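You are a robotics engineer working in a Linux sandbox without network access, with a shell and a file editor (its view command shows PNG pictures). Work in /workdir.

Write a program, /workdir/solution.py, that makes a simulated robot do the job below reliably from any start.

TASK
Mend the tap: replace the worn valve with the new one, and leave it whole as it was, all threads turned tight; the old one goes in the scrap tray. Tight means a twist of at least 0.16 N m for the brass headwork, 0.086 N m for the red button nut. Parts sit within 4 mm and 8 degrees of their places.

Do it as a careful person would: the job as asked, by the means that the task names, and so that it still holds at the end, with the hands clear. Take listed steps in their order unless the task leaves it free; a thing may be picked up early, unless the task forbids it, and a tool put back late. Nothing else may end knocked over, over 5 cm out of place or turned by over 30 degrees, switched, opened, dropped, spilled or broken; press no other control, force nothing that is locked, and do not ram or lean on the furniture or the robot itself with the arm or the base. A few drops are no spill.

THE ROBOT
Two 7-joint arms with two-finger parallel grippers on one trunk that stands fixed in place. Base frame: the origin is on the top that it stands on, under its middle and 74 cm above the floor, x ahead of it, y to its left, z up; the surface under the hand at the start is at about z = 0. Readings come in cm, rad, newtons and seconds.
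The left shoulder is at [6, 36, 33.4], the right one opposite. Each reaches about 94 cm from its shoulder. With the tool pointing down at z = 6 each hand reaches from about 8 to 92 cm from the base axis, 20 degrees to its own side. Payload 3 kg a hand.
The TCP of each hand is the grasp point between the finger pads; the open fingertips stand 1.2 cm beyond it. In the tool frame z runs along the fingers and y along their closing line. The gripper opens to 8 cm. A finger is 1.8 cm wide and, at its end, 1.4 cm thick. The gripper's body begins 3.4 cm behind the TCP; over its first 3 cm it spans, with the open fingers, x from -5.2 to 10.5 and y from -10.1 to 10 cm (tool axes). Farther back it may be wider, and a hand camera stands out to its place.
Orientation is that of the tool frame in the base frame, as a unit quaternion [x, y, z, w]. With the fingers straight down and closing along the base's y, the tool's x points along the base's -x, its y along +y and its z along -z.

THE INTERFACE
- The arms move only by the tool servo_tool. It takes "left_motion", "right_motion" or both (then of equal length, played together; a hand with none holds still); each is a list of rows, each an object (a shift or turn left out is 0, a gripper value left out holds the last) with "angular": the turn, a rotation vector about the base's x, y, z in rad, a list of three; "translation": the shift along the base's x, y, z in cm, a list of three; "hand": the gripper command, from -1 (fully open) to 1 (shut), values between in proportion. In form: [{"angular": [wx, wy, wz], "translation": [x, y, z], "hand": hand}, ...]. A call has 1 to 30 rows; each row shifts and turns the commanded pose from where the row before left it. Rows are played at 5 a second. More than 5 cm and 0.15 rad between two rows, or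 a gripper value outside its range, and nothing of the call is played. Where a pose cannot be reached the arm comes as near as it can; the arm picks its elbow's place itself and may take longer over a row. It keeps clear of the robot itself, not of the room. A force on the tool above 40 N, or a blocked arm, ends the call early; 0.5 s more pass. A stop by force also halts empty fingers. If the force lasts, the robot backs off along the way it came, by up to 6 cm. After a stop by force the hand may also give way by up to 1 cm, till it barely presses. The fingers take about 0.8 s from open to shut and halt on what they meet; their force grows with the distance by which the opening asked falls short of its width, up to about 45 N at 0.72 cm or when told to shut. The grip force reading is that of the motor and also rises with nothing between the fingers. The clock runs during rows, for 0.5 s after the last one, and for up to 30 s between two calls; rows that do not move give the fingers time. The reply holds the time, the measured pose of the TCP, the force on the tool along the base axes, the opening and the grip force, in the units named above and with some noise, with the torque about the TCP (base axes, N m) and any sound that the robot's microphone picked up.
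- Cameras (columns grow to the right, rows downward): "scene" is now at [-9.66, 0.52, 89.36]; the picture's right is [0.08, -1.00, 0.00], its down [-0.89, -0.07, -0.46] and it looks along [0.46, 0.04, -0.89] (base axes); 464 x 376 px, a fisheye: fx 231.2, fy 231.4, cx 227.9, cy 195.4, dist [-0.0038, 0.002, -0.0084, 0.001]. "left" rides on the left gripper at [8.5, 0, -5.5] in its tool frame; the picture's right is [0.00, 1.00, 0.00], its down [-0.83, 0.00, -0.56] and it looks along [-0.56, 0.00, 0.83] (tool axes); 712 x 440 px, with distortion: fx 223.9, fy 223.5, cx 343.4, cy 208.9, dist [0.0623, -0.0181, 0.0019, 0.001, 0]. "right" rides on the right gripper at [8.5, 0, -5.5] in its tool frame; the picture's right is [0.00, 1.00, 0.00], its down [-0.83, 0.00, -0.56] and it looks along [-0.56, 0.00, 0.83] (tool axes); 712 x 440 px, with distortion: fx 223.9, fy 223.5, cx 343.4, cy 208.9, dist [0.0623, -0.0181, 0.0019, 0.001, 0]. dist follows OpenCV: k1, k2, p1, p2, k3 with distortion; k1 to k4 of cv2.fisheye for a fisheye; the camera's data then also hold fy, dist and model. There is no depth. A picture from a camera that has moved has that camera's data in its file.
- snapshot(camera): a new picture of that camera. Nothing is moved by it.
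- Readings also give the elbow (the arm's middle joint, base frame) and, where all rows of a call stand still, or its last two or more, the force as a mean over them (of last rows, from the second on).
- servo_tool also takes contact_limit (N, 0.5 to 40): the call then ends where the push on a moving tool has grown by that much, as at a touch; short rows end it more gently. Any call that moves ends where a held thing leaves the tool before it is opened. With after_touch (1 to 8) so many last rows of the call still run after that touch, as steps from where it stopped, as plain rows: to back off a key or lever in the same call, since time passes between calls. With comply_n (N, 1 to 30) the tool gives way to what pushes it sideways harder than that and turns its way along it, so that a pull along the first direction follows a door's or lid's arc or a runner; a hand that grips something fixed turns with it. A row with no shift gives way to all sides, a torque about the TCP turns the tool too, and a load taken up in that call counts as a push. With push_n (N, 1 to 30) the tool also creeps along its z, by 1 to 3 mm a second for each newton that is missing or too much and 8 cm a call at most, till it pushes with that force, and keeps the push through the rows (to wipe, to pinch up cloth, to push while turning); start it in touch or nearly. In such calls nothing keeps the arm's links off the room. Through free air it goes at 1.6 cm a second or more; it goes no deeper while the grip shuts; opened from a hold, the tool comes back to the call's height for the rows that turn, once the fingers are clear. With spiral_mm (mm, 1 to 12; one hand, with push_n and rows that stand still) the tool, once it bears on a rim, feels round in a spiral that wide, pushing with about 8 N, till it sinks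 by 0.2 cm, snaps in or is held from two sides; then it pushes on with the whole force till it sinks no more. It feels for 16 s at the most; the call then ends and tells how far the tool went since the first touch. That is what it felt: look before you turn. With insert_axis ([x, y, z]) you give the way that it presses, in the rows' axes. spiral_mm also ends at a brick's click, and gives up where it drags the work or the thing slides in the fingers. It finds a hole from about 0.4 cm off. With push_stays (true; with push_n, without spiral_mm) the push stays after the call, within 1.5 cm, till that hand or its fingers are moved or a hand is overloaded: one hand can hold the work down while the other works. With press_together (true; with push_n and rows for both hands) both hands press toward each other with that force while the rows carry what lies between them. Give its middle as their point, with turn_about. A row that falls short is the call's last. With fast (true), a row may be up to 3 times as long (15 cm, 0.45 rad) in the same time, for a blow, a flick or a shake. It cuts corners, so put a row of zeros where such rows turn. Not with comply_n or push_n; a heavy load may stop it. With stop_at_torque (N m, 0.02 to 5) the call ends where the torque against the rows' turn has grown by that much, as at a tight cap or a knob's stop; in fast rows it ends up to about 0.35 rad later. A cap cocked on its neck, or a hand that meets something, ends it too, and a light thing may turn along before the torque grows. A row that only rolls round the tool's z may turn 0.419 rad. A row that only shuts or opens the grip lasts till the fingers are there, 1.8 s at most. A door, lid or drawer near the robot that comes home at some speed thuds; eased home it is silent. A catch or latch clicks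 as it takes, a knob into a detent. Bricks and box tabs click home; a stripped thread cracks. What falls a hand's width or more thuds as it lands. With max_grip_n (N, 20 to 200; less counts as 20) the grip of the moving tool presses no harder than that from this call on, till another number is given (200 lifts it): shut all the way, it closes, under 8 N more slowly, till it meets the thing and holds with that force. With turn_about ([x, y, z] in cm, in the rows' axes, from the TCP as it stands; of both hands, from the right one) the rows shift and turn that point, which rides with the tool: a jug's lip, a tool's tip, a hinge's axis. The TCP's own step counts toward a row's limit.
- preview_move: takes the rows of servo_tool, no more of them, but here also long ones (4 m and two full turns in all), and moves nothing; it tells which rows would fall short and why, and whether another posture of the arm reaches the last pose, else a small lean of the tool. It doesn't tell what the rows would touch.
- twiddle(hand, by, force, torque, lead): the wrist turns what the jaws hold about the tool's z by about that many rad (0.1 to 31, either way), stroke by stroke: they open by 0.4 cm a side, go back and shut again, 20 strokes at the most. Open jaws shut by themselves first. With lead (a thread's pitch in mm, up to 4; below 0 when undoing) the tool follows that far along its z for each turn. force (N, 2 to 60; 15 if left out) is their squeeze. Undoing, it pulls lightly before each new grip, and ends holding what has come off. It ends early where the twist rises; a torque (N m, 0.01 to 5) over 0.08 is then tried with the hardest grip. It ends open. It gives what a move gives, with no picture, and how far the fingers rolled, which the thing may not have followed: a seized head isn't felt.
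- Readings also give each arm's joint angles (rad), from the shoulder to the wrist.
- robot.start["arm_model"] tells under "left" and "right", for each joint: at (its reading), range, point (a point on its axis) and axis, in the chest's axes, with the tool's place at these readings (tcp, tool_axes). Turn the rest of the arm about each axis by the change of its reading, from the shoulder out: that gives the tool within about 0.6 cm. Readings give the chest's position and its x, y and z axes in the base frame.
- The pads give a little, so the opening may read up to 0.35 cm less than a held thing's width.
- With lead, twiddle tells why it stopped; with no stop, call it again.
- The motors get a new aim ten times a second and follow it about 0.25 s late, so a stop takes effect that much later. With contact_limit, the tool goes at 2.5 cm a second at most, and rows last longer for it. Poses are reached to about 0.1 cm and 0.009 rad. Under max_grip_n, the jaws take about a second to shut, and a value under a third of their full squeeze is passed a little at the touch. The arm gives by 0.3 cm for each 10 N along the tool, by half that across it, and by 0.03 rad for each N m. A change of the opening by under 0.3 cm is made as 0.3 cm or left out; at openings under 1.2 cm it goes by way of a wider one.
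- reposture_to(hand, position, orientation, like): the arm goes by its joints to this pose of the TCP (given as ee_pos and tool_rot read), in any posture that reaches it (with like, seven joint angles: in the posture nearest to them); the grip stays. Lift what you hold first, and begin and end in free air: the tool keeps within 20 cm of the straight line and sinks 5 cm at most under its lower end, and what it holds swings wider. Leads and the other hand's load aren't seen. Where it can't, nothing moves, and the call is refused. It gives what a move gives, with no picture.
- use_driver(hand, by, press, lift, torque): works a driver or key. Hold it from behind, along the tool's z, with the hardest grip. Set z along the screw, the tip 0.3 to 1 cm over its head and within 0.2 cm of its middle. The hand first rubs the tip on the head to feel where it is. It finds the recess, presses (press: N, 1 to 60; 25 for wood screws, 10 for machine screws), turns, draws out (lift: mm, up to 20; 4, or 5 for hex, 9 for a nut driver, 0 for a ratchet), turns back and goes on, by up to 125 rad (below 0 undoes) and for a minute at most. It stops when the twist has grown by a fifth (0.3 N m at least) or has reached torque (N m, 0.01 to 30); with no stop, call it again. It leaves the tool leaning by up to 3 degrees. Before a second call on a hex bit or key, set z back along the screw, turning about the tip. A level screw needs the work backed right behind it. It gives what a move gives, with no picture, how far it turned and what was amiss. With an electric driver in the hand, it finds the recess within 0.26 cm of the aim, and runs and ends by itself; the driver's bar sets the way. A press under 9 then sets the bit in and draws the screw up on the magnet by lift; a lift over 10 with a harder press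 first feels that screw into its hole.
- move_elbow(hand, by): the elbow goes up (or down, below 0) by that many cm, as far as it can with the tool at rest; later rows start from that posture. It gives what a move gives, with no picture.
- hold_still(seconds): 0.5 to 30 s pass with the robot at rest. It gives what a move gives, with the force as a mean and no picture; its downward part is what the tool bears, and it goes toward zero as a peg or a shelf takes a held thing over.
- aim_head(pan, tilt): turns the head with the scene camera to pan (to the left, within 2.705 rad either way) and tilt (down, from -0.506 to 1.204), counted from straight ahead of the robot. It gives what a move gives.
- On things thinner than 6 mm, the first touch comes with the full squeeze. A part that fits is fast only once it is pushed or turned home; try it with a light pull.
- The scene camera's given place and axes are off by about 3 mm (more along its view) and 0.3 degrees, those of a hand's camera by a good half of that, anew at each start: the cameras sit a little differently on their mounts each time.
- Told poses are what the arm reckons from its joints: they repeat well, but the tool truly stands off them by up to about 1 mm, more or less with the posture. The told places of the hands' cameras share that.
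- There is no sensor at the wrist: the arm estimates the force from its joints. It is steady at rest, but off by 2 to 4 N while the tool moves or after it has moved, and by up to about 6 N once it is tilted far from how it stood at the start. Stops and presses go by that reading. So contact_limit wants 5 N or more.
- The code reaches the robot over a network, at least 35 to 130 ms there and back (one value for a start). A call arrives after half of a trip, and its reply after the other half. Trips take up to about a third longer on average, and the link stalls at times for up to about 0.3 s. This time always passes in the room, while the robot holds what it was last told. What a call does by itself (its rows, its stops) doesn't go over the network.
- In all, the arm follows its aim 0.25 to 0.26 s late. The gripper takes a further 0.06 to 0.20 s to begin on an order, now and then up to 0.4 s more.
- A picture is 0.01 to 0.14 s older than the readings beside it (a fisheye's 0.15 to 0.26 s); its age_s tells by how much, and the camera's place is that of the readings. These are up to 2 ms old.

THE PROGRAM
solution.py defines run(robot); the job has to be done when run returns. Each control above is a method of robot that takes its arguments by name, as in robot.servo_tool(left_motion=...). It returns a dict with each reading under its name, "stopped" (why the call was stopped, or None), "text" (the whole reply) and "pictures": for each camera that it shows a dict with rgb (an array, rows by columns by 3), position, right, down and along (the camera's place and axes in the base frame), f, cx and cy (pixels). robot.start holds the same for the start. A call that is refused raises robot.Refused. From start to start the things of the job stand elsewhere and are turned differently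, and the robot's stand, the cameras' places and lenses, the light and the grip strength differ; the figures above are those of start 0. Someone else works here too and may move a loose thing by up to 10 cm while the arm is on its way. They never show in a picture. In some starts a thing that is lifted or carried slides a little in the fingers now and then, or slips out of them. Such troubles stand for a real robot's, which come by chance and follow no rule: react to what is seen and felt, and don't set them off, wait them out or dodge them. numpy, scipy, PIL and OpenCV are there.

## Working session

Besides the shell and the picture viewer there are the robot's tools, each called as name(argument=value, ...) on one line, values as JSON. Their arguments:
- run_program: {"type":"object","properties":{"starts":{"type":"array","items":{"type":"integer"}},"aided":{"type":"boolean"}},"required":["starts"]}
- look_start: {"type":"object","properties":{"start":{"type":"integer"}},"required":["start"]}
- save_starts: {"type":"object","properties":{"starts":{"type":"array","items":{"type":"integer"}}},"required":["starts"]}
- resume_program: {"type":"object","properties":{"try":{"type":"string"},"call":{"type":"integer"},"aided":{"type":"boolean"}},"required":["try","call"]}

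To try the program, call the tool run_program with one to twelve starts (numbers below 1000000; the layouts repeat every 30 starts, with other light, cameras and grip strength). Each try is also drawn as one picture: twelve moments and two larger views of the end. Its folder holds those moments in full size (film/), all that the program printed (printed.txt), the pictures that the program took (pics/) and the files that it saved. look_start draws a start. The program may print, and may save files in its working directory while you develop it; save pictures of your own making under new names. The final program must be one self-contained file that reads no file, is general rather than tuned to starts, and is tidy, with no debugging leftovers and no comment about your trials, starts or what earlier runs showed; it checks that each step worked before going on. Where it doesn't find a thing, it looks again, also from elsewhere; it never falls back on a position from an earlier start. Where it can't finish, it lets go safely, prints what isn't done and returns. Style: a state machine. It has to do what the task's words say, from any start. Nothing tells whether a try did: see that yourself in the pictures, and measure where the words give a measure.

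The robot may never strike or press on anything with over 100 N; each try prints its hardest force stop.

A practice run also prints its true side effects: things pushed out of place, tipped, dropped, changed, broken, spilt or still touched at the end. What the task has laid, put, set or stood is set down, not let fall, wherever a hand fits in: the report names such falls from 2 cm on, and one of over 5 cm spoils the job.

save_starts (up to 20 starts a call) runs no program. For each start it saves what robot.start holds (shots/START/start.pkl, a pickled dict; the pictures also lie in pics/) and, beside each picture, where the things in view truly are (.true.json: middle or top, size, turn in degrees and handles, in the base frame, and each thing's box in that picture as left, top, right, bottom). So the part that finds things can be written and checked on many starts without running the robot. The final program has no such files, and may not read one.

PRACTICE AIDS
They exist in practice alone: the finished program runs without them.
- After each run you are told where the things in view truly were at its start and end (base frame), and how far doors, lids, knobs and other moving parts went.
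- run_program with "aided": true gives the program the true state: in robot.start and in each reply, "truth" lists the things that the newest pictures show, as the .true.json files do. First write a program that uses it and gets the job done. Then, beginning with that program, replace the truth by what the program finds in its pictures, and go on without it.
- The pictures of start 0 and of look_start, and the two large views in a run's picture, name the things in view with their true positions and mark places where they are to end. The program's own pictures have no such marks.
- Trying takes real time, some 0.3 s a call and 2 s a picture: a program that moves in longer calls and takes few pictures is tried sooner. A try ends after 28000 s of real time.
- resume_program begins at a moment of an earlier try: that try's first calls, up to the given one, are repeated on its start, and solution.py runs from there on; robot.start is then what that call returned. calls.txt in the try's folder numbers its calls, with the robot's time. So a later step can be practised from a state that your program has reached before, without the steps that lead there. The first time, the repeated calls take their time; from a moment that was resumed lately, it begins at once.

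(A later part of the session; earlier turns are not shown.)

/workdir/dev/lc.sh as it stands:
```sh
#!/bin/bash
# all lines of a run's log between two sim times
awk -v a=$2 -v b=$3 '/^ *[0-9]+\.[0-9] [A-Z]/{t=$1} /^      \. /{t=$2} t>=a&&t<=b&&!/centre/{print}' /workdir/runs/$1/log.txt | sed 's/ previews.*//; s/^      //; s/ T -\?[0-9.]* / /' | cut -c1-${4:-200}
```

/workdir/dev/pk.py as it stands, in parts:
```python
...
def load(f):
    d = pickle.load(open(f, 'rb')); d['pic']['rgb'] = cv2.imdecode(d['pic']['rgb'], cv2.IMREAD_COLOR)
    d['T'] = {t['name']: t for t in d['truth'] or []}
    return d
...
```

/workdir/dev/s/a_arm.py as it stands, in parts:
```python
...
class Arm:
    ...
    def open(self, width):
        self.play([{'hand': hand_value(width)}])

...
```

```bash
cd /workdir; dev/lc.sh 033_start66 438 478 165; echo;  dev/lc.sh 033_start64 387 408 130; python3 - <<'E'
import pickle,glob
last=None
for f in sorted(glob.glob('/workdir/runs/033_start66/*.pk'))[:45]:
    d=pickle.load(open(f,'rb')); t={t['name']:t for t in d['truth'] or []}
    w=t.get('scrap tray')
    if w and (w['centre'],w['yaw'])!=last: last=(w['centre'],w['yaw']); print(f[-22:],last,w.get('tilt'))
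E
```

```text
.  438.4 servo 1   [25.97, -23.42, 11.75] F [-0.7, 0.0, 3.4] w 7.99 q [0.4, -0.3, 0.0, 3.0, 0.4, 0.8, -2.7] 
find_part 3 [28.2, -24.27, 1.17] yaw 224 tilt 107 score 0.59
   examine [28.2, -24.2] -> [28.2, -24.27, 1.17] yaw 224 tilt 107 score 0.59 | true [28.2, -24.2, 1.1] yaw -31.0 tilt 107
 438.4 FETCH worn valve
   first_in_reach [28.2, -24.27, 1.73] yaw 3.14 lean 0.00
.  441.5 servo 4 [-0.375]  [28.26, -24.25, 9.32] F [-0.2, -1.7, 1.3] w 5.5 q [-0.5, -1.2, 1.6, 3.0, 1.6, 1.2, -3.5] 
.  442.4 servo 1   [28.22, -24.15, 8.32] F [0.7, -0.7, 3.1] w 5.5 q [-0.6, -1.2, 1.7, 3.0, 1.6, 1.2, -3.6] 
.  446.1 servo 14  {'contact_limit': 9} [28.27, -24.16, 1.82] F [-0.3, -0.2, 2.4] w 5.5 q [-0.6, -1.4, 2.0, 3.0, 2.0, 1.3, -3.6] 
.  451.8 servo 1 [1.0] {'max_grip_n': 22} [28.32, -24.2, 1.84] F [-0.6, -0.7, 2.7] w 2.39 q [-0.6, -1.4, 2.0, 3.0, 2.0, 1.3, -3.6] 
.  453.2 servo 4   [28.29, -24.21, 3.23] F [-0.9, 0.2, -1.1] w 2.39 q [-0.6, -1.4, 2.0, 3.0, 1.9, 1.3, -3.6] 
 453.2 SET_DOWN worn valve
   first_in_reach [27.85, -18.72, 1.72] yaw 3.14 lean 0.00
.  454.4 servo 2   [28.33, -24.17, 9.32] F [-0.4, 0.5, -1.3] w 2.39 q [-0.5, -1.3, 1.7, 3.0, 1.6, 1.3, -3.5] 
.  455.5 servo 2   [27.91, -18.62, 9.4] F [0.0, -0.1, 0.3] w 2.39 q [-0.4, -1.3, 1.7, 3.0, 1.6, 1.3, -3.4] 
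locate TRAY [29.61, -15.7, 2.5] yaw 88 tilt 0 score 0.45
   first_in_reach [30.75, -14.72, 1.72] yaw 3.14 lean 0.00
.  456.7 servo 1   [27.91, -18.63, 9.34] F [-0.1, 0.1, 0.9] w 2.39 q [-0.4, -1.3, 1.7, 3.0, 1.6, 1.3, -3.4] 
.  459.2 servo 2   [30.81, -14.6, 9.41] F [-1.2, -0.3, 0.1] w 2.39 q [-0.7, -0.4, 1.6, 2.8, 1.1, 0.5, -3.2] 
.  460.0 servo 1   [30.78, -14.74, 9.31] F [-0.4, 1.0, 0.8] w 2.39 q [-0.6, -0.4, 1.6, 2.9, 1.1, 0.5, -3.2] 
.  460.8 servo 1   [30.77, -14.78, 8.56] F [0.6, 0.3, 2.1] w 2.39 q [-0.7, -0.4, 1.7, 2.9, 1.1, 0.5, -3.2] 
.  462.4 servo 5  {'contact_limit': 9} [30.75, -14.77, 6.19] F [0.9, 0.0, 2.9] w 2.39 q [-1.0, -0.4, 2.0, 2.8, 1.2, 0.4, -3.3] 
.  468.9 servo 30  {'contact_limit': 6} [30.81, -14.67, 2.35] F [-0.3, 0.2, 2.7] w 2.42 q [-1.2, -0.6, 2.2, 2.7, 1.5, 0.5, -3.5] stopped in row 29 (right hand): the 
.  469.7 servo 1   [30.73, -14.7, 2.33] F [0.6, 1.3, 4.5] w 2.42 q [-1.2, -0.6, 2.2, 2.7, 1.5, 0.4, -3.5] 
.  470.7 servo 1 [0.0024999999999999467]  [30.8, -14.75, 2.33] F [-0.3, 0.0, 1.4] w 4.02 q [-1.2, -0.6, 2.2, 2.7, 1.5, 0.4, -3.5] 
.  472.1 servo 4   [30.72, -14.71, 8.49] F [1.4, -1.3, 0.2] w 4.02 q [-0.7, -0.4, 1.7, 2.9, 1.1, 0.4, -3.2] 
.  473.0 servo 1   [30.73, -14.69, 8.84] F [0.3, -0.5, -0.1] w 4.02 q [-0.7, -0.4, 1.7, 2.9, 1.0, 0.5, -3.2] 
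.  475.0 servo 6   [30.75, -10.02, 27.96] F [0.2, -0.1, 0.3] w 4.02 q [-0.2, -0.9, 0.9, 2.7, 0.7, 1.2, -2.9] 
.  477.3 repos 0  {'hand': 'right', 'position': [36.0, -10.0, 28.0], 'orientation': [-1.0, 2.83276944882399e-16, 0.0, 0.0], 'like': [0.714090698612158, -0.2, 0.0, 2.
 477.3 FIND worn valve
   first_in_reach [24.75, -14.73, 10.05] yaw 3.14 lean 0.00

.  387.4 servo 1 [1.0] {'max_grip_n': 22} [22.75, 35.02, 3.85] F [-1.2, -0.9, 0.4] w 0.51 q [0.7, 1.3, 1.1, 1.3, -1.2, 1.2, 1.0] 
.  388.6 servo 3   [22.73, 35.02, 5.33] F [-0.9, -0.7, -0.8] w 0.54 q [0.7, 1.3, 1.1, 1.3, -1.2, 1.2, 1.0] 
 388.6 FIT new valve
.  391.7 servo 3   [22.81, 34.98, 10.94] F [-1.0, -1.1, -0.7] w 0.54 q [0.6, 1.5, 1.5, 1.3, -1.5, 1.5, 1.1] 
.  392.4 servo 14   [22.77, 34.64, 11.14] F [-1.1, -0.1, -0.7] w 0.54 q [0.5, 1.5, 1.5, 1.3, -1.5, 1.5, 1.1] 
   TROUBLE in first_in_reach : it found no way there; nothing moved
   TROUBLE in fit : it found no way there; nothing moved
 392.4 RECOVER new valve
.  393.3 servo 2   [22.73, 34.64, 11.69] F [-1.3, -0.7, -1.6] w 0.54 q [0.5, 1.5, 1.5, 1.3, -1.5, 1.5, 1.1] 
.  396.7 servo 14   [22.76, -10.03, 27.92] F [-0.5, -0.5, -0.5] w 0.54 q [-0.9, 1.5, 2.1, 2.8, -1.0, 1.7, 1.1] 
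   TROUBLE in recover : it found no way there; nothing moved
 396.7 RECOVER new valve
.  397.6 servo 1   [22.77, -10.0, 27.91] F [-0.5, -0.6, -0.3] w 0.54 q [-0.9, 1.5, 2.1, 2.8, -1.0, 1.7, 1.1] 
.  398.4 servo 1   [22.75, -10.01, 28.02] F [-0.8, -0.9, -0.1] w 0.54 q [-0.9, 1.5, 2.1, 2.8, -1.0, 1.7, 1.1] 
   TROUBLE in recover : it found no way there; nothing moved
 398.4 RECOVER new valve
.  399.2 servo 1   [22.75, -10.01, 28.0] F [-0.8, -0.7, 0.3] w 0.54 q [-0.9, 1.5, 2.1, 2.8, -1.0, 1.7, 1.1] 
.  400.0 servo 1   [22.74, -10.01, 28.01] F [-0.8, -0.7, 0.4] w 0.54 q [-0.9, 1.5, 2.1, 2.8, -1.0, 1.7, 1.1] 
   TROUBLE in recover : it found no way there; nothing moved
 400.0 RECOVER new valve
.  400.8 servo 1   [22.75, -10.01, 28.01] F [-0.6, -1.1, 0.1] w 0.54 q [-0.9, 1.5, 2.1, 2.8, -1.0, 1.7, 1.1] 
.  401.6 servo 1   [22.75, -10.02, 28.0] F [-0.6, -1.2, 0.1] w 0.54 q [-0.9, 1.5, 2.1, 2.8, -1.0, 1.7, 1.1] 
   TROUBLE in recover : it found no way there; nothing moved
 401.6 RECOVER new valve
.  402.4 servo 1   [22.76, -10.01, 28.0] F [-0.1, -1.1, 0.0] w 0.54 q [-0.9, 1.5, 2.1, 2.8, -1.0, 1.7, 1.1] 
.  403.2 servo 1   [22.76, -10.01, 28.0] F [-0.1, -1.1, 0.0] w 0.54 q [-0.9, 1.5, 2.1, 2.8, -1.0, 1.7, 1.1] 
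.  408.0 repos 0  {'hand': 'right', 'position': [36.0, -10.0, 28.0], 'orientation': [-0.3799955904198306, 0.9249882979051597, 0.0,
 408.0 SET_DOWN new valve
   first_in_reach [49.66, -29.45, 2.9] yaw 0.78 lean 0.00
rt66/001_survey_nut.pk ([27.0, -19.7, 1.3], -60.0) 0
rt66/016_find_valve.pk ([27.0, -19.8, 1.3], -60.0) 0
/028_set_down_valve.pk ([30.2, -13.9, 8.7], -91.0) 1
rt66/029_find_valve.pk ([32.8, -10.1, 1.9], -90.0) 6
rt66/034_find_valve.pk ([32.8, -10.4, 1.9], -89.0) 6
```

```bash
cd /workdir; ls dev/s; wc -l dev/s/*.py; cat dev/mk2.sh; cat dev/s/a_arm.py
```

```text
a_arm.py
b_see.py
c_things.py
d_room.py
e_job.py
x1.py
x2.py
x3.py
z_dev.py
  183 dev/s/a_arm.py
  164 dev/s/b_see.py
  185 dev/s/c_things.py
  213 dev/s/d_room.py
  702 dev/s/e_job.py
   44 dev/s/x1.py
   31 dev/s/x2.py
   32 dev/s/x3.py
   80 dev/s/z_dev.py
 1634 total
#!/bin/bash
cd /workdir/dev/s; cat a_arm.py b_see.py c_things.py d_room.py e_job.py "$@" > /workdir/solution.py; python3 -m py_compile /workdir/solution.py && wc -l /workdir/solution.py
"""Mends the tap with the right hand: strips it, puts the worn valve in the scrap tray, and builds
it up again round the new valve. Lengths are in cm, angles in rad, all in the base frame."""

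import math
from collections import Counter
from contextlib import suppress
from dataclasses import dataclass, replace
from itertools import product, tee

import cv2
import numpy as np
from scipy.ndimage import map_coordinates
from scipy.optimize import least_squares, minimize
from scipy.spatial.transform import Rotation

TURN = 2 * math.pi
QUARTER = math.pi / 2


class Trouble(Exception):
    """A step did not work out."""


class OutOfReach(Trouble):
    """The hand cannot get to a pose."""

    def __str__(self):
        return 'the hand cannot get there'


def wrap(angle, period=TURN):
    return (angle + period / 2) % period - period / 2


def heading(yaw):
    return np.array([math.cos(yaw), math.sin(yaw)])


def point(xy, z):
    return np.array([xy[0], xy[1], z], float)


def distance(one, other):
    """The distance between two places, seen from above."""
    return math.hypot(one[0] - other[0], one[1] - other[1])


# --------------------------------------------------------------------------------------------------
# The arm
# --------------------------------------------------------------------------------------------------

SHOULDER = {'left': np.array([6.0, 36.0]), 'right': np.array([6.0, -36.0])}
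FINGERS_DOWN = Rotation.from_quat([0, 1, 0, 0])
TIP = 1.2


def orientation(yaw, lean=0.0):
    return Rotation.from_euler('yz', [-lean, yaw]) * FINGERS_DOWN


def hand_value(opening):
    return float(np.clip(1 - opening / 4, -1, 1))


@dataclass
class Pose:
    """The TCP, the hand's yaw (the camera trails along it) and its lean (below 0: the camera goes up)."""
    pos: np.ndarray
    yaw: float
    lean: float = 0.0

    @property
    def rot(self):
        return orientation(self.yaw, self.lean)

    def at(self, z):
        return replace(self, pos=point(self.pos, z))

    def way_to(self, other, count):
        return [Pose(self.pos + share * (other.pos - self.pos), self.yaw + share * (other.yaw - self.yaw),
                     self.lean + share * (other.lean - self.lean)) for share in np.arange(1, count + 1) / count]


class Arm:
    """Moves one hand, and keeps track of the pose that it was last told."""

    def __init__(self, robot, side):
        self.robot, self.side, self.reading = robot, side, robot.start
        self.adopt()

    @property
    def measured(self):
        return np.array(self.reading[self.side + '_ee_pos'], float)

    @property
    def width(self):
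        return float(self.reading[self.side + '_grip_width'])

    @property
    def joints(self):
        return np.array(self.reading[self.side + '_joint angles'], float)

    @property
    def measured_rot(self):
        return Rotation.from_quat(self.reading[self.side + '_tool_rot'])

    def bearing(self, xy):
        away = xy[:2] - SHOULDER[self.side]
        return math.atan2(away[1], away[0])

    def yaw_range(self, xy):
        """The yaws that the right wrist can take with the hand over xy."""
        return self.bearing(xy) - 1.75, self.bearing(xy) + 3.25

    def adopt(self):
        """Take the measured pose as the one that was told."""
        self.rot = self.measured_rot
        _, closing, along = self.rot.as_matrix().T
        rough = self.bearing(self.measured) + self.joints[6] * (1 if self.side == 'left' else -1)
        yaw = rough + wrap(math.atan2(-closing[0], closing[1]) - rough)
        lean = math.atan2(along[:2] @ heading(yaw), -along[2])
        self.pose = Pose(self.measured, yaw, lean if abs(lean) > 0.04 else 0.0)

    def play(self, rows, **options):
        self.reading = self.robot.servo_tool(**{self.side + '_motion': rows}, **options)
        if self.reading['stopped']:
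            self.adopt()
        return not self.reading['stopped']

    def follow(self, aim, count, rolling=False, width=None, **options):
        """Play evenly spaced rows to a pose, each rounded so that the rounding does not add up."""
        start, start_rot, way = self.pose, self.rot, self.pose.way_to(aim, count)
        if count > 30:
            return self.follow(way[29], 30, rolling, width, **options) and self.follow(aim, count - 30, rolling, **options)
        rows, at, rot = [], start.pos, start_rot
        askew = (start_rot * start.rot.inv()).as_rotvec()
        for pose, share in zip(way, np.linspace(1, 0, count + 1)[1:]):
            if rolling:
                wanted = start_rot * Rotation.from_euler('z', start.yaw - pose.yaw)
            else:
                wanted = Rotation.from_rotvec(share * askew) * pose.rot
            shift, turn = np.round(pose.pos - at, 2), np.round((wanted * rot.inv()).as_rotvec(), 3)
            rows.append({'translation': shift.tolist(), 'angular': turn.tolist()})
            at, rot = at + shift, Rotation.from_rotvec(turn) * rot
        if width is not None:
            rows[0]['hand'] = hand_value(width)
        if not self.play(rows, **options):
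            if 'contact_limit' in options:
                self.pose, self.rot = start.at(self.measured[2]), start_rot
            return False
        self.pose, self.rot = replace(aim, pos=point(at, self.measured[2]) if 'push_n' in options else at), rot
        if np.linalg.norm(self.measured - self.pose.pos) > 1.0 or (self.measured_rot * rot.inv()).magnitude() > 0.1:
            self.adopt()
            raise OutOfReach
        return True

    def move(self, aim, step=3.5, **options):
        """Go straight to a pose. Tells whether nothing stopped the hand."""
        turn = math.hypot(aim.yaw - self.pose.yaw, aim.lean - self.pose.lean) + (self.pose.rot * self.rot.inv()).magnitude()
        count = max(1, math.ceil(np.linalg.norm(aim.pos - self.pose.pos) / step), math.ceil(turn / 0.135))
        return self.follow(aim, count, **options)

    def roll(self, yaw, rise=0.0, step=0.4, **options):
        """Turn the upright hand about its own axis. Tells whether nothing stopped it."""
        count = max(1, math.ceil(abs(yaw - self.pose.yaw) / step))
        return self.follow(Pose(self.pose.pos + [0, 0, rise], yaw), count, rolling=True, **options)

    def open(self, width):
        self.play([{'hand': hand_value(width)}])

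    def shut(self, force):
        self.play([{'hand': 1.0}], max_grip_n=force)

    def use(self, control, **arguments):
        """Call one of the robot's own routines, and go on from where it leaves the hand."""
        self.reading = control(hand=self.side, **arguments)
        self.adopt()

    def reaches(self, poses):
        """Whether the hand can go through these poses one after the other."""
        rows = [{'translation': (after.pos - before.pos).tolist(), 'angular': (after.rot * before.rot.inv()).as_rotvec().tolist()}
                for before, after in zip([self.pose, *poses], poses)]
        return 'every row is in reach' in self.robot.preview_move(**{self.side + '_motion': rows})['text']
```

```bash
cd /workdir; cat dev/s/e_job.py
```

```text
# --------------------------------------------------------------------------------------------------
# The job: a state machine. Each state is a method that returns the next state, or raises Trouble.
# --------------------------------------------------------------------------------------------------

STATIONS = [Pose(np.array([24.0, 0, 38]), 0.0), Pose(np.array([40.0, -20, 36]), 0.0), Pose(np.array([32.0, 20, 36]), 0.6)]
SPARE_STATIONS = [Pose(np.array([46.0, 0, 34]), 0.0), Pose(np.array([42.0, -8, 34]), 2.6), Pose(np.array([38.0, 16, 34]), 3.2)]
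REST = np.array([36.0, -10, 28])
LIGHT, FULL = 22, 200
NUT_TWIST = 0.086
PATIENCE = 24


class Job:
    def __init__(self, robot):
        self.robot, self.arm, self.room = robot, Arm(robot, 'right'), Room()
        self.error = np.zeros(8)        # of the hand camera's told place
        self.surveyed = []              # the pictures from the stations, to compare later ones with
        self.part = NUT                 # the part that is being worked on
        self.hold = None                # how it sits in the hand, while it is carried
        self.grips = []                 # the measured poses in which the hand has held a part that is fast on the tap
        self.sound = 0                  # how many parts on the tap are known to sit as they should in the end
        self.unseen = []                # loose parts that have to be looked for
        self.worn_fell = False          # whether the worn valve has fallen and not been laid down since
        self.handle_yaw = None          # of the handle as it was found, from the spout
        self.square_yaw = None          # of the spindle's square once the headwork is tight, from the spout
        self.tries = Counter()          # how often each part has been looked for or has given trouble

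    def run(self):
        state = self.survey
        while state not in (self.finish, self.give_up):
            try:
                state = state()
            except (Trouble, self.robot.Refused) as trouble:
                print(f'{self.part.name}: {trouble}')
                state = self.recover if self.room.tray else self.give_up
            self.tries[self.part] += state in (self.find, self.recover)
            if self.tries[self.part] > PATIENCE:
                state = self.give_up
        with suppress(Trouble, self.robot.Refused):
            state()
        self.report()

    def report(self):
        undone = [f'the {part.name} is not fitted' for part in MENDED[self.sound:]]
        if not self.room.in_tray(WORN_VALVE):
            undone.insert(0, 'the worn valve is not in the scrap tray')
        print('Not done: ' + ', '.join(undone) if undone else 'The tap is mended and the worn valve is in the scrap tray.')

    def due(self):
        """The part that has to be handled next, or None."""
        if len(self.room.stack) > self.sound:
            return self.room.stack[-1]
        if not self.room.in_tray(WORN_VALVE) or self.worn_fell and self.tries[WORN_VALVE] < PATIENCE / 3:
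            return WORN_VALVE
        return MENDED[self.sound] if self.sound < len(MENDED) else None

    # ---- States ----------------------------------------------------------------------------------

    def survey(self):
        """Put the left hand aside and find the tap from above."""
        left = Arm(self.robot, 'left')
        left.move(left.pose.at(46))
        left.move(Pose(np.array([38.0, 50, 46]), 0.0))
        self.go(self.arm.pose.at(max(self.arm.pose.pos[2], 38)), width=8.0)
        for stations in (STATIONS, SPARE_STATIONS):
            for station in stations:
                self.go(station)
                self.surveyed.append(self.look().picture)
            views = self.survey_views()[-3:]
            button = find_button(views, [35, 5], 35)
            tap = button and locate(views, PLATE, Place(point(button.xy, PLATE_TOP)), 0.8, np.arange(0, TURN, 0.04))
            if tap and tap.score > 0.2:
                self.room.tap = replace(tap, middle=point(button.xy, PLATE_TOP))
                self.room.see_rest(views)
                return self.aim
        raise Trouble('the tap is not to be seen')

    def aim(self):
        """Look at the red button from all round, for the tap's axis and the camera's error; then find the rest."""
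        room = self.room
        sightings = [(view, find_button([view], room.tap.xy, 2.5)) for view in self.survey_views()]
        for yaw, ahead, z in ((0.0, 5, 21), (1.6, 0, 19.5), (3.15, 5, 21), (3.15, 0, 19.5)):
            with suppress(OutOfReach):
                self.fly(Pose(point(room.tap.xy + ahead * heading(yaw), z), yaw))
            view = self.look()
            sightings.append((view, find_button([view], room.tap.xy, 2.5)))
        if sum(button is not None for _, button in sightings[-4:]) < 3:
            raise Trouble('its red top does not show from near by')
        room.tap.middle[:2], self.error = fit_camera([(view, button) for view, button in sightings if button])
        views = self.survey_views()
        room.see_rest(views)
        if not (room.see_tray(views, [35, 0], 45) or room.see_tray(self.tour(SPARE_STATIONS), [35, 0], 45)):
            raise Trouble('the scrap tray is not to be seen')
        near = (room.board or room.tap).xy
        middle, _ = patch(views, BRASS, point(near, 1.2), 10 if room.board else 30, 1.8)
        room.loose[NEW_VALVE] = Place(point(middle, 2.5))
        return self.choose

    def choose(self):
        """Decide which part is next."""
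        self.ease(0.55)
        part = self.unseen[0] if self.unseen else self.due()
        if part is None:
            return self.finish
        self.part = part
        return self.take if part in self.room.stack else self.find

    def take(self):
        """Put the fingers round the top part on the tap, and grip it unless it has to be unscrewed."""
        room, arm, part = self.room, self.arm, self.part
        yaw = self.near_yaw(arm.pose.yaw, room.tap.xy)
        if part is HANDLE:
            handle = self.see_on_tap()
            if self.handle_yaw is None:
                self.handle_yaw = handle.yaw - room.tap.yaw
            yaw = self.near_yaw(handle.yaw + QUARTER / 2, room.tap.xy, QUARTER)
        elif part.turns:
            yaw = arm.yaw_range(room.tap.xy)[0]
        foot = self.reach_round(yaw)
        if part.turns:
            return lambda: self.unscrew(foot)
        self.grip(part.width)
        self.come_off(foot)
        return self.set_down

    def unscrew(self, foot):
        """Undo the part stroke by stroke till it comes away."""
        arm, part = self.arm, self.part
        low, high = arm.yaw_range(self.room.tap.xy)
        left = TURN * part.turns * np.clip((part.mouth - foot) / (part.mouth - part.seat), 0, 1)
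        for count in range(2 * math.ceil(TURN * part.turns / (high - low))):
            self.stroke(low, high, FULL, rise=part.pitch * np.clip(left, 0, high - low) / TURN, ease=0.0 if count else 0.6)
            left -= high - low
            level = arm.measured[2]
            if left < 2.0 and self.comes_away():
                self.come_off(part.mouth + arm.measured[2] - level)
                return self.set_down
            arm.open(part.opening)
        raise Trouble('it does not come off its thread')

    def set_down(self):
        """Stand the held part, as upright as can be, on a free spot; the worn valve goes in the scrap tray."""
        room, arm, part, hold = self.room, self.arm, self.part, self.hold
        if part is WORN_VALVE:
            self.hover(self.first_in_reach(self.set_down_poses()))
            if not room.see_tray([self.look()], room.tray.xy, 18):
                raise Trouble('the scrap tray does not show')
        pose = self.first_in_reach(self.set_down_poses())
        clear = room.lowest(pose, hold.width)
        self.fly(pose.at(max(pose.pos[2] + hold.doubt + 1.5, clear + 0.5)))
        if not self.touch(max(pose.pos[2] - 0.8, clear - 0.2)) and clear < pose.pos[2] - 0.5:
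            raise Trouble('there is nothing to stand it on')
        self.check_hold()
        room.loose[part] = hold.place(pose)
        self.let_go(min(hold.width + 1.6, 8.0))
        self.worn_fell &= part is not WORN_VALVE
        if part is WORN_VALVE or hold.doubt or hold.place(pose).tilt > 0.1:
            self.unseen.append(part)
        return self.choose

    def find(self):
        """See where and how the part lies: where it was last known to be, or else wherever it has got to."""
        room, part = self.room, self.part
        last = room.loose.pop(part, None)
        place = self.examine(last.xy) if last else None
        if place is None:
            print(f'{part.name}: looking for it')
            place = self.search(last.xy if last else room.tap.xy)
        room.loose[part] = place
        self.unseen = [other for other in self.unseen if other is not part]
        if place.score and (self.unseen or part is not self.due()):
            return self.choose
        return self.pick if place.score and not room.failures(place.xy) else self.fetch

    def pick(self):
        """Grip the part where it lies. A round one is gripped a second time, crosswise, which centres it."""
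        room, arm, part = self.room, self.arm, self.part
        place = room.loose[part]
        room.failed.append(place.xy)
        width = part.width if place.tilt == 0 else part.side_grip[1]
        opening = part.opening if place.tilt == 0 else min(width + 1.8, 8.0)
        pose = self.first_in_reach(self.pick_poses(place, opening))
        self.fly(pose, opening)
        self.grip(width)
        crosswise = self.crosswise(pose, opening) if place.tilt == 0 else None
        if crosswise and arm.reaches([crosswise]):
            arm.open(opening)
            self.turn(crosswise.yaw)
            self.grip(width)
        if part is HANDLE and place.tilt == 0:
            place = replace(place, yaw=arm.pose.yaw + QUARTER / 2)
        self.hold = Hold.of(part, replace(place, middle=place.middle + point(arm.pose.pos - pose.pos, 0)), arm.pose, width)
        self.take_up()
        return self.fit if part is not WORN_VALVE and place.tilt == pose.lean == 0 else self.set_down

    def fetch(self):
        """Grip the part anyhow, to bring it into the open: it lies askew, or where it cannot be taken properly."""
        room, arm, part = self.room, self.arm, self.part
        room.failed.append(room.loose[part].xy)
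        opening = min(max(2 * part.shape.radius, part.shape.height) + 2.2, 8.0)
        pose = self.first_in_reach(self.fetch_poses(opening))
        self.fly(pose, opening)
        arm.shut(LIGHT)
        if arm.width < 0.3:
            raise Trouble('it is not between the fingers')
        standing = Place(pose.pos + [0, 0, part.shape.height / 2 - finger_depth(pose.lean)])
        self.hold = Hold.of(part, standing, pose, 0.55, doubt=3.0)
        self.take_up()
        self.hold.width = arm.width
        return self.set_down

    def fit(self):
        """Lower the held part onto the tap by feel."""
        room, part = self.room, self.part
        pose = self.first_in_reach(self.fit_poses())
        turns = (0.0, TURN / 12, -TURN / 12) if part is HANDLE else (0.0, 0.0)
        if not any(self.goes_home(replace(pose, yaw=pose.yaw + turn)) for turn in turns):
            raise Trouble('it does not go home')
        if part.turns:
            return self.screw
        room.stack.append(part)
        self.let_go(part.opening)
        return self.check

    def screw(self):
        """Start the thread under a light push, and run the part down to a little short of its seat."""
        room, arm, part = self.room, self.arm, self.part
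        low, high = arm.yaw_range(room.tap.xy)
        left = TURN * part.turns - (arm.pose.yaw - low) - 0.7
        self.turn(low, push_n=4)
        arm.shut(part.squeeze)
        if self.comes_away():
            raise Trouble('its thread does not take')
        room.stack.append(part)
        self.hold = None
        arm.open(part.opening)
        while left > 0.3:
            angle = min(left, high - low)
            self.stroke(high, high - angle, part.squeeze, rise=-part.pitch * angle / TURN)
            arm.open(part.opening)
            left -= angle
        return self.tighten_nut if part is NUT else self.tighten_headwork

    def tighten_headwork(self):
        """Turn the headwork with the hardest grip till pictures show that it follows no more."""
        room, part, yaws = self.room, self.part, []
        middle = float(np.mean(self.arm.yaw_range(room.tap.xy)))
        for _ in range(3 * part.turns):
            self.reach_round(middle + 0.8)
            self.stroke(middle + 0.8, middle - 0.8, part.squeeze, ease=1.6)
            self.let_go(part.opening)
            yaws.append(self.see_on_tap().yaw)
            if len(yaws) > 1 and abs(wrap(yaws[-1] - yaws[-2], TURN / 6)) < 0.05:
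                self.square_yaw = yaws[-1] - room.tap.yaw
                return self.check
        raise Trouble('it does not get tight')

    def tighten_nut(self):
        """Turn the nut till the wrist feels more than the twist called for, then firm it up."""
        arm, part = self.arm, self.part
        middle = float(np.mean(arm.yaw_range(self.room.tap.xy)))
        self.reach_round(middle)
        arm.use(self.robot.twiddle, by=2 * TURN, force=part.squeeze, torque=1.5 * NUT_TWIST)
        if 'twist' not in (arm.reading['stopped'] or ''):
            raise Trouble('it does not get tight')
        arm.open(part.opening)
        self.stroke(middle, middle - 0.8, part.squeeze, ease=0.8)
        self.let_go(part.opening)
        return self.check

    def check(self):
        """Feel whether the part sits at its height."""
        room, part = self.room, self.part
        foot = self.feel(self.arm.pose.yaw)
        if foot is None:
            room.stack.remove(part)
            self.unseen.append(part)
            raise Trouble('it is not on the tap')
        if foot > part.seat + 0.17:
            raise Trouble('it sits too high')
        self.sound += 1
        if self.sound == len(MENDED):
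            self.unseen.append(WORN_VALVE)
        return self.choose

    def recover(self):
        """Get clear, and take stock: of the part in the hand, of the tap, and of a part that has fallen."""
        room, arm, part = self.room, self.arm, self.part
        arm.adopt()
        if self.hold and self.still_held():
            self.rest()
            return self.set_down
        fell, self.hold, where = self.hold is not None, None, point(arm.pose.pos, 0)
        if fell:
            self.unseen.insert(0, part)
            self.worn_fell |= part is WORN_VALVE
        self.let_go(max(arm.width, part.opening))
        self.rest()
        if fell and distance(where, room.tap.xy) > 4:
            room.loose[part] = Place(where)
        elif fell and self.feel(self.near_yaw(arm.pose.yaw, room.tap.xy)) is not None:
            self.unseen.remove(part)
            room.stack.append(part)
< truncated lines 306-410 >
... and not self.arm.move(pose.at(z), step=0.15, contact_limit=6)

    def lift(self):
        self.go(self.arm.pose.at(self.arm.pose.pos[2] + 1.5), step=0.5)
        self.check_hold()

    def let_go(self, opening):
        arm, self.hold = self.arm, None
        arm.move(arm.pose.at(arm.pose.pos[2] + 0.03))
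        arm.open(opening)
        clear = self.room.lowest(arm.pose, opening, LOOSE_TOP) + 0.3
        if clear > arm.pose.pos[2]:
            self.go(arm.pose.at(clear), step=2.0)

    def ease(self, slack):
        """Rest the arm where the hand leans, the elbow has drifted aside or the wrist has folded over."""
        arm = self.arm
        if arm.pose.lean or abs(arm.joints[2]) > slack or abs(arm.joints[4]) > 1.5:
            self.rest()

    def rest(self):
        """Draw the hand up and back as far as it goes, and put the arm in its easy posture."""
        arm = self.arm
        back = replace(arm.pose, pos=np.array([min(arm.pose.pos[0], REST[0]), *REST[1:]]))
        for pose in (arm.pose.at(max(arm.pose.pos[2], self.flight_level(back))), back):
            with suppress(OutOfReach):
                self.go(replace(arm.pose, pos=pose.pos))
        yaw, bearing = self.near_yaw(arm.pose.yaw, REST), arm.bearing(REST)
        arm.use(self.robot.reposture_to, position=REST.tolist(), orientation=orientation(yaw).as_quat().tolist(),
                like=[bearing, -0.2, 0.0, 2.5, 0.0, 0.8, bearing - yaw])
        self.check_hold()

    # ---- Holding and feeling ---------------------------------------------------------------------

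    def grip(self, width, force=LIGHT):
        """Shut the fingers on the part. The headwork's gland is so low that they first go down onto its shoulder."""
        arm = self.arm
        if self.part is HEADWORK and width == HEADWORK.width:
            self.go(arm.pose.at(arm.pose.pos[2] + 0.2))
            arm.open(HEADWORK.shoulder[1])
            self.touch(arm.pose.pos[2] - 0.7)
        arm.shut(force)
        if not -0.33 < arm.width - width < 0.45:
            raise Trouble('it is not between the fingers')

    def still_held(self):
        return self.arm.width > self.hold.width - 0.33

    def check_hold(self):
        if self.hold and not self.still_held():
            raise Trouble('it has slipped out of the fingers')

    def comes_away(self):
        """Whether the gripped part follows a light pull."""
        arm, before = self.arm, self.arm.measured[2]
        for _ in range(2):
            arm.move(arm.pose.at(before + 0.7), step=0.1, contact_limit=8)
            if not 0.12 < arm.measured[2] - before < 0.45:
                break
        return arm.measured[2] - before > 0.35

    def goes_home(self, pose):
        """Lower the held part to a pose on the tap, feeling round for the way in where it meets a rim."""
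        arm, part, home = self.arm, self.part, pose.pos[2]
        self.fly(pose.at(home + part.entry - part.mouth + 0.5))
        if self.touch(home - 0.5) and arm.measured[2] > home + 0.3:
            self.check_hold()
            arm.play([{}] * 3, push_n=8, spiral_mm=3, insert_axis=[0, 0, -1])
            arm.adopt()
            self.touch(home - 0.5)
        self.check_hold()
        if arm.measured[2] > home + 0.3:
            self.lift()
            return False
        return True

    def stroke(self, start, end, force, rise=0.0, ease=0.0):
        """With the open fingers round the part on the tap: grip it at one yaw and turn it to another,
        at first slowly by the angle ease."""
        arm = self.arm
        if abs(arm.pose.yaw - start) > 0.01:
            self.turn(start)
        self.settle(replace(arm.pose, pos=point(self.room.tap.xy, arm.pose.pos[2])))
        self.grip(self.part.width, force)
        self.grips.append(Pose(arm.measured, start))
        if ease:
            self.turn(start + math.copysign(ease, end - start), step=0.1)
        if abs(arm.pose.yaw - end) > 0.01:
            self.turn(end, rise=rise)
        self.grips.append(Pose(arm.measured, end))
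        self.centre_tap()

    def take_up(self):
        """Lift the gripped part from where it lay loose."""
        del self.room.loose[self.part]
        self.room.failed.clear()
        self.lift()

    def come_off(self, foot):
        """Lift the gripped part, whose foot is at that level, off the tap."""
        arm, part = self.arm, self.part
        self.hold = Hold.of(part, Place(point(arm.pose.pos, foot + part.shape.height / 2)), arm.pose, part.width)
        self.room.stack.remove(part)
        self.lift()

    def feel(self, yaw):
        """The level of the part's foot on the tap, by a touch on its shoulder; None if it is not there."""
        arm, part = self.arm, self.part
        height, opening = part.shoulder
        over_foot = height + TIP + 0.08
        above = Pose(point(self.room.tap.xy, part.entry + over_foot + 0.3), yaw)
        self.hover(above, opening)
        met = not arm.move(above.at(part.seat + over_foot + 0.5), step=0.4, contact_limit=7)
        return arm.measured[2] - over_foot if met or self.touch(part.seat + over_foot - 0.6) else None

    def reach_round(self, yaw):
        """Put the open fingers round the part on the tap. Tells the level of its foot."""
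        arm, part = self.arm, self.part
        foot = self.feel(yaw)
        if foot is None:
            self.room.stack.remove(part)
            self.unseen.append(part)
            raise Trouble('it is not on the tap')
        foot = part.seat if foot < part.seat + 0.06 else foot
        self.go(arm.pose.at(arm.pose.pos[2] + 0.2))
        arm.open(part.opening)
        self.go(arm.pose.at(foot + part.grip), step=0.4, contact_limit=9)
        return foot

    def centre_tap(self):
        """Each grip centres the hand on the tap's axis along its closing line; the pictures are put right to match."""
        closing = np.array([heading(grip.yaw + QUARTER) for grip in self.grips])
        offsets = [line @ (grip.pos[:2] - self.room.tap.xy) for line, grip in zip(closing, self.grips)]
        shift = np.linalg.lstsq(closing, offsets, rcond=0.2)[0]
        self.room.tap.middle[:2] += shift
        self.error[6:] += shift

    # ---- Choosing poses --------------------------------------------------------------------------

    def crosswise(self, pose, opening):
        """A clear pose at right angles to a straight grip on a round part, or None."""
        low, high = self.arm.yaw_range(pose.pos)
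        for turn in (QUARTER, -QUARTER):
            other = replace(pose, yaw=pose.yaw + turn)
            if self.part is not HANDLE and pose.lean == 0 and low < other.yaw < high and all(
                    self.room.lowest(on_way, opening, without=self.part) <= pose.pos[2] for on_way in pose.way_to(other, 5)):
                return other
        return None

    def pick_poses(self, place, opening):
        """Clear poses to grip the part in, the best first. A fallen part is taken with the hand leaning
        against the turn that will stand it up."""
        room, part, shape = self.room, self.part, self.part.shape
        ranked = []
        if place.tilt == 0:
            target = place.middle + [0, 0, part.grip - shape.height / 2]
            yaws = self.yaws(target, place.yaw + QUARTER / 2, QUARTER) if part is HANDLE else self.yaws(target, step=math.pi / 16)
            choices = [(yaw, lean, 10 * abs(lean)) for yaw, lean in product(yaws, (0.0, -0.2, 0.25, -0.35, 0.4, -0.5, 0.55, -0.65))]
        else:
            target = place.put(np.array([0, 0, part.side_grip[0] - shape.height / 2]))
            step = math.pi if place.tilt < math.pi else QUARTER if part is HANDLE else math.pi / 6
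            choices = []
            for yaw, lean in product(self.yaws(target, place.yaw, step), np.arange(-0.9, 0.6, 0.07)):
                forward = place.tilt < math.pi and math.cos(yaw - place.yaw) > 0
                choices.append((yaw, lean, 10 * (lean + 0.9 if forward else 0.55 - lean)))
        for yaw, lean, cost in choices:
            pose = Pose(target, yaw, lean)
            pose = pose.at(max(target[2], place.middle[2] - shape.rest(place.tilt) + finger_depth(lean)))
            margins = [margin for margin in (0.3, 0.0, -0.3) if room.lowest(pose, opening, margin=margin, without=part) <= pose.pos[2]]
            if margins:
                single = place.tilt == 0 and not self.crosswise(pose, opening)
                ranked.append((cost - 4 * margins[0] + single + 0.1 * abs(yaw - self.arm.pose.yaw), pose))
        return [pose for _, pose in sorted(ranked, key=lambda entry: entry[0])]

    def fetch_poses(self, opening):
        """Clear poses with a finger on either side of the part: low, straight ones first, turned anew at each try."""
        room, part = self.room, self.part
        block, ranked = room.loose_block(part), []
        for yaw, lean in product(self.yaws(block.xy), np.round(np.arange(-0.9, 0.6, 0.15), 2) + 0.0):
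            pose = Pose(point(block.xy, 0), yaw, lean)
            level = max(room.lowest(pose, opening, without=part) + 0.05, block.top - 3)
            if level < block.top + 0.7:
                ranked.append((level + abs(lean) + 0.2 * math.cos(2 * yaw + 2 * len(room.failed)), pose.at(level)))
        return [pose for _, pose in sorted(ranked, key=lambda entry: entry[0])]

    def set_down_poses(self):
        """Clear poses in which the held part stands on a free spot, those that leave it most upright first."""
        room, hold, arm = self.room, self.hold, self.arm
        if self.part is WORN_VALVE:
            outward = heading(arm.bearing(room.tray.xy))
            spots, floor = [room.tray.xy + out * outward for out in (1.5, 3.0, -1.5)], TRAY_FLOOR
        else:
            spots, floor = room.free_spots(self.part)[self.tries[self.part] % 12::12][:6], 0.0
        leans = sorted(np.round(np.arange(-1.5, 0.95, 0.05), 2) + 0.0, key=lambda lean: hold.place(Pose(np.zeros(3), 0.0, lean)).tilt)
        for lean, spot in product(leans, spots):
            gap = 0.05 if abs(lean) < 0.3 else 1.8 if self.part is HANDLE else 0.6
            for yaw in self.yaws(spot, arm.pose.yaw, math.pi / 6):
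                pose = hold.pose(spot, floor, yaw, lean)
                if room.lowest(pose, min(hold.width + 1.6, 8.0)) <= pose.pos[2] + gap:
                    yield pose

    def fit_poses(self):
        """Poses in which the held part stands on the tap, turned as it should be."""
        room, arm, part, hold = self.room, self.arm, self.part, self.hold
        high = arm.yaw_range(room.tap.xy)[1]
        if part is HANDLE:
            yaws = [self.near_yaw(room.tap.yaw + self.square_yaw - hold.spin, room.tap.xy, QUARTER)]
        elif part is HEADWORK:
            yaws = [high - 0.2 - (high - 0.2 - room.tap.yaw - self.handle_yaw + hold.spin) % QUARTER]
        else:
            yaws = [high - 0.8] if part.turns else [self.near_yaw(arm.pose.yaw, room.tap.xy), *self.yaws(room.tap.xy)]
        return [hold.pose(room.tap.xy, part.mouth, yaw, 0.0) for yaw in yaws]

    # ---- Looking ---------------------------------------------------------------------------------

    def look(self):
        return View(self.robot.snapshot(camera='right')['pictures']['right'], self.error)

    def survey_views(self):
        return [View(picture, self.error) for picture in self.surveyed]

    def tour(self, stations):
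        views = []
        for station in stations:
            self.ease(1.2)
            self.fly(station, 8.0)
            views.append(self.look())
        return views

    def look_at(self, xy, floor, shy_of=(), away=8.0):
        """A near view of the part at xy; with shy_of, a slanting one from another side than those yaws."""
        middle = point(xy, floor + self.part.shape.height / 2)

        def poses():
            for lean, ahead in [(0.0, 6.0), (0.0, 0.0), (0.4, 6.0), (-0.3, 0.0), (0.6, 8.0), (-0.6, 0.0)][bool(shy_of):]:
                for yaw in self.yaws(xy, self.arm.pose.yaw, math.pi / 8):
                    if all(abs(wrap(yaw - other)) > 1.5 for other in shy_of):
                        pose = Pose(middle - orientation(yaw, lean).apply([ahead, 0, away]), yaw, lean)
                        lowest = self.room.lowest(pose, 8.0, LOOSE_TOP) + 0.1
                        if lowest < pose.pos[2] + 6:
                            yield pose.at(max(pose.pos[2], lowest))

        self.fly(self.first_in_reach(poses()), 8.0)
        return self.look()

    def see_on_tap(self):
        room, part = self.room, self.part
        view = self.look_at(room.tap.xy, part.seat, away=4.0)
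        place = find_part([view], part.shape, room.tap.xy, [part.seat], 0.5, tilts=[0.0])
        if place.score < 0.25:
            raise Trouble('it does not show on the tap')
        return place

    def examine(self, xy):
        """The part's place if it lies near xy, or None. Unless it plainly stands upright it is seen from three sides."""
        room, views, yaws, place = self.room, [], [], Place(point(xy, 0))
        self.ease(1.2)
        with suppress(OutOfReach):
            while len(views) < 3:
                views.append(self.look_at(place.xy, room.levels(place.xy)[-1], yaws))
                yaws.append(self.arm.pose.yaw)
                if len(views) == 1:
                    place = find_part(views, self.part.shape, xy, room.levels(xy), 3.0)
                if place.score < 0.3 or place.tilt == 0 and place.score > 0.5:
                    break
        if not views:
            return None
        place = find_part(views, self.part.shape, place.xy, room.levels(place.xy), 1.0)
        return place if place.score > 0.36 and room.could_lie_at(place.xy, self.part, views) else None

    def search(self, near):
        """Look over the table for the part: first for what has changed since the survey, then for anything small.
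        A change that looks like no posture of the part may be the part lying askew; such a place has no score."""
        room, part, found = self.room, self.part, []
        for stations, earlier in ((STATIONS, self.survey_views()), (SPARE_STATIONS, None)):
            views = self.tour(stations)
            room.see_tray(views, room.tray.xy, 18)
            spots = [xy for xy in oddities(views, earlier, point(near, 0.6), room.tap_points()) if room.could_lie_at(xy, part, views)]
            for xy in spots[:4 if earlier else 8]:
                found += filter(None, [self.examine(xy)])
                if found and found[-1].score > 0.5:
                    break
            if found:
                return max(found, key=lambda place: place.score)
            if spots and earlier:
                xy, tilt = min(spots[:3], key=lambda xy: distance(xy, near)), min(part.shape.tilts, key=part.shape.rest)
                return Place(point(xy, room.levels(xy)[-1] + part.shape.rest(tilt)), 0.0, tilt)
        self.tries[part] += PATIENCE // 3
        raise Trouble('it is nowhere to be seen')


def run(robot):
    Job(robot).run()
```

```bash
cd /workdir; sed -n 300,415p dev/s/e_job.py
```

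```text
        self.rest()
        if fell and distance(where, room.tap.xy) > 4:
            room.loose[part] = Place(where)
        elif fell and self.feel(self.near_yaw(arm.pose.yaw, room.tap.xy)) is not None:
            self.unseen.remove(part)
            room.stack.append(part)
        return self.choose

    def give_up(self):
        """Put down what is held, if need be right where the hand is, and get clear."""
        if not self.room.tray:
            return
        if self.hold and self.still_held():
            try:
                self.lift()
                self.set_down()
            except Trouble:
                self.touch(TIP + 0.2)
        self.let_go(max(self.arm.width, self.part.opening))
        self.finish()

    def finish(self):
        self.fly(STATIONS[1], 8.0)

    # ---- Moving ----------------------------------------------------------------------------------

    def go(self, pose, **options):
        if not self.arm.move(pose, **options):
            raise Trouble(self.arm.reading['stopped'])

    def turn(self, yaw, **options):
        if not self.arm.roll(yaw, **options):
            raise Trouble(self.arm.reading['stopped'])

    def settle(self, pose):
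        """In free air: bring the hand to the pose as it is measured, not just as it was told."""
        if distance(self.arm.measured, self.arm.pose.pos) > 0.13:
            self.arm.adopt()
        if distance(self.arm.pose.pos, pose.pos) > 0.03:
            self.go(pose)

    def near_yaw(self, yaw, xy, period=0.01):
        """The yaw in the wrist's range that is nearest to the hand's own, and the same as yaw after a period."""
        low, high = self.arm.yaw_range(xy)
        middle = np.clip(self.arm.pose.yaw, low + 0.3 + period / 2, high - 0.3 - period / 2)
        return float(middle + wrap(yaw - middle, period))

    def yaws(self, xy, first=0.0, step=math.pi / 12):
        """The yaws in the wrist's range that are whole steps from the first, the easiest to go to first."""
        low, high = self.arm.yaw_range(xy)
        easiest = np.clip(self.arm.pose.yaw, low + 1, high - 1)
        return sorted(np.arange(low + (first - low) % step, high, step), key=lambda yaw: abs(yaw - easiest))

    def flight_level(self, pose):
        """The level at which the hand and its load can get over the pose from where they are."""
        start = self.arm.pose
        floor = TUB_TOP if distance(start.pos, pose.pos) > 10 else LOOSE_TOP
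        return 0.7 + max(self.room.lowest(on_way, 8.0, floor, margin=1.2, hold=self.hold)
                         for on_way in [start, *start.way_to(pose, 14)])

    def in_reach(self, pose):
        start = self.arm.pose
        if not self.room.clear_of_wall(start, pose):
            return False
        level = max(self.flight_level(pose), pose.pos[2])
        over = start.at(max(level, start.pos[2]))
        return self.arm.reaches([over, *over.way_to(pose.at(level), 4), pose.at(pose.pos[2] - 0.3)])

    def first_in_reach(self, poses):
        """The first of the poses that the hand can get to from where it is, or else from rest."""
        from_here, from_rest = tee(poses)
        for pose in filter(self.in_reach, from_here):
            return pose
        self.rest()
        for pose in filter(self.in_reach, from_rest):
            return pose
        raise OutOfReach

    def hover(self, pose, opening=None):
        """Rise, and fly till the hand is over the pose."""
        arm = self.arm
        if distance(arm.pose.pos, pose.pos) + abs(arm.pose.yaw - pose.yaw) + abs(arm.pose.lean - pose.lean) > 0.6:
            if not self.room.clear_of_wall(arm.pose, pose):
                self.rest()
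            level = self.flight_level(pose)
            if arm.pose.pos[2] < level:
                self.go(arm.pose.at(level))
            if abs(pose.yaw - arm.pose.yaw) > 1.2 and arm.pose.lean == 0 and distance(arm.pose.pos, self.room.tap.xy) < 6:
                self.turn(float(np.clip(pose.yaw, *arm.yaw_range(arm.pose.pos))))
            self.go(pose.at(max(level, pose.pos[2])), width=opening)
        else:
            self.go(pose.at(max(arm.pose.pos[2], pose.pos[2])))
        self.settle(arm.pose)
        if opening is not None and abs(arm.width - opening) > 0.3:
            arm.open(opening)
        self.check_hold()

    def fly(self, pose, opening=None):
        """Go to a pose from above. Where anything may be in the way, the hand sinks slowly and stops at a touch."""
        arm = self.arm
        self.hover(pose, opening)
        safe = max(pose.pos[2], self.room.lowest(pose, arm.width, LOOSE_TOP, hold=self.hold))
        if arm.pose.pos[2] > safe + 0.05:
            self.go(pose.at(safe))
        if arm.pose.pos[2] > pose.pos[2] + 0.05:
            self.go(pose, step=0.5, contact_limit=9)

    def touch(self, z):
        """Lower the hand to z or till it meets something. Tells whether it met something."""
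        pose = self.arm.pose
        return z < pose.pos[2] - 0.02 and not self.arm.move(pose.at(z), step=0.15, contact_limit=6)

    def lift(self):
        self.go(self.arm.pose.at(self.arm.pose.pos[2] + 1.5), step=0.5)
        self.check_hold()
```

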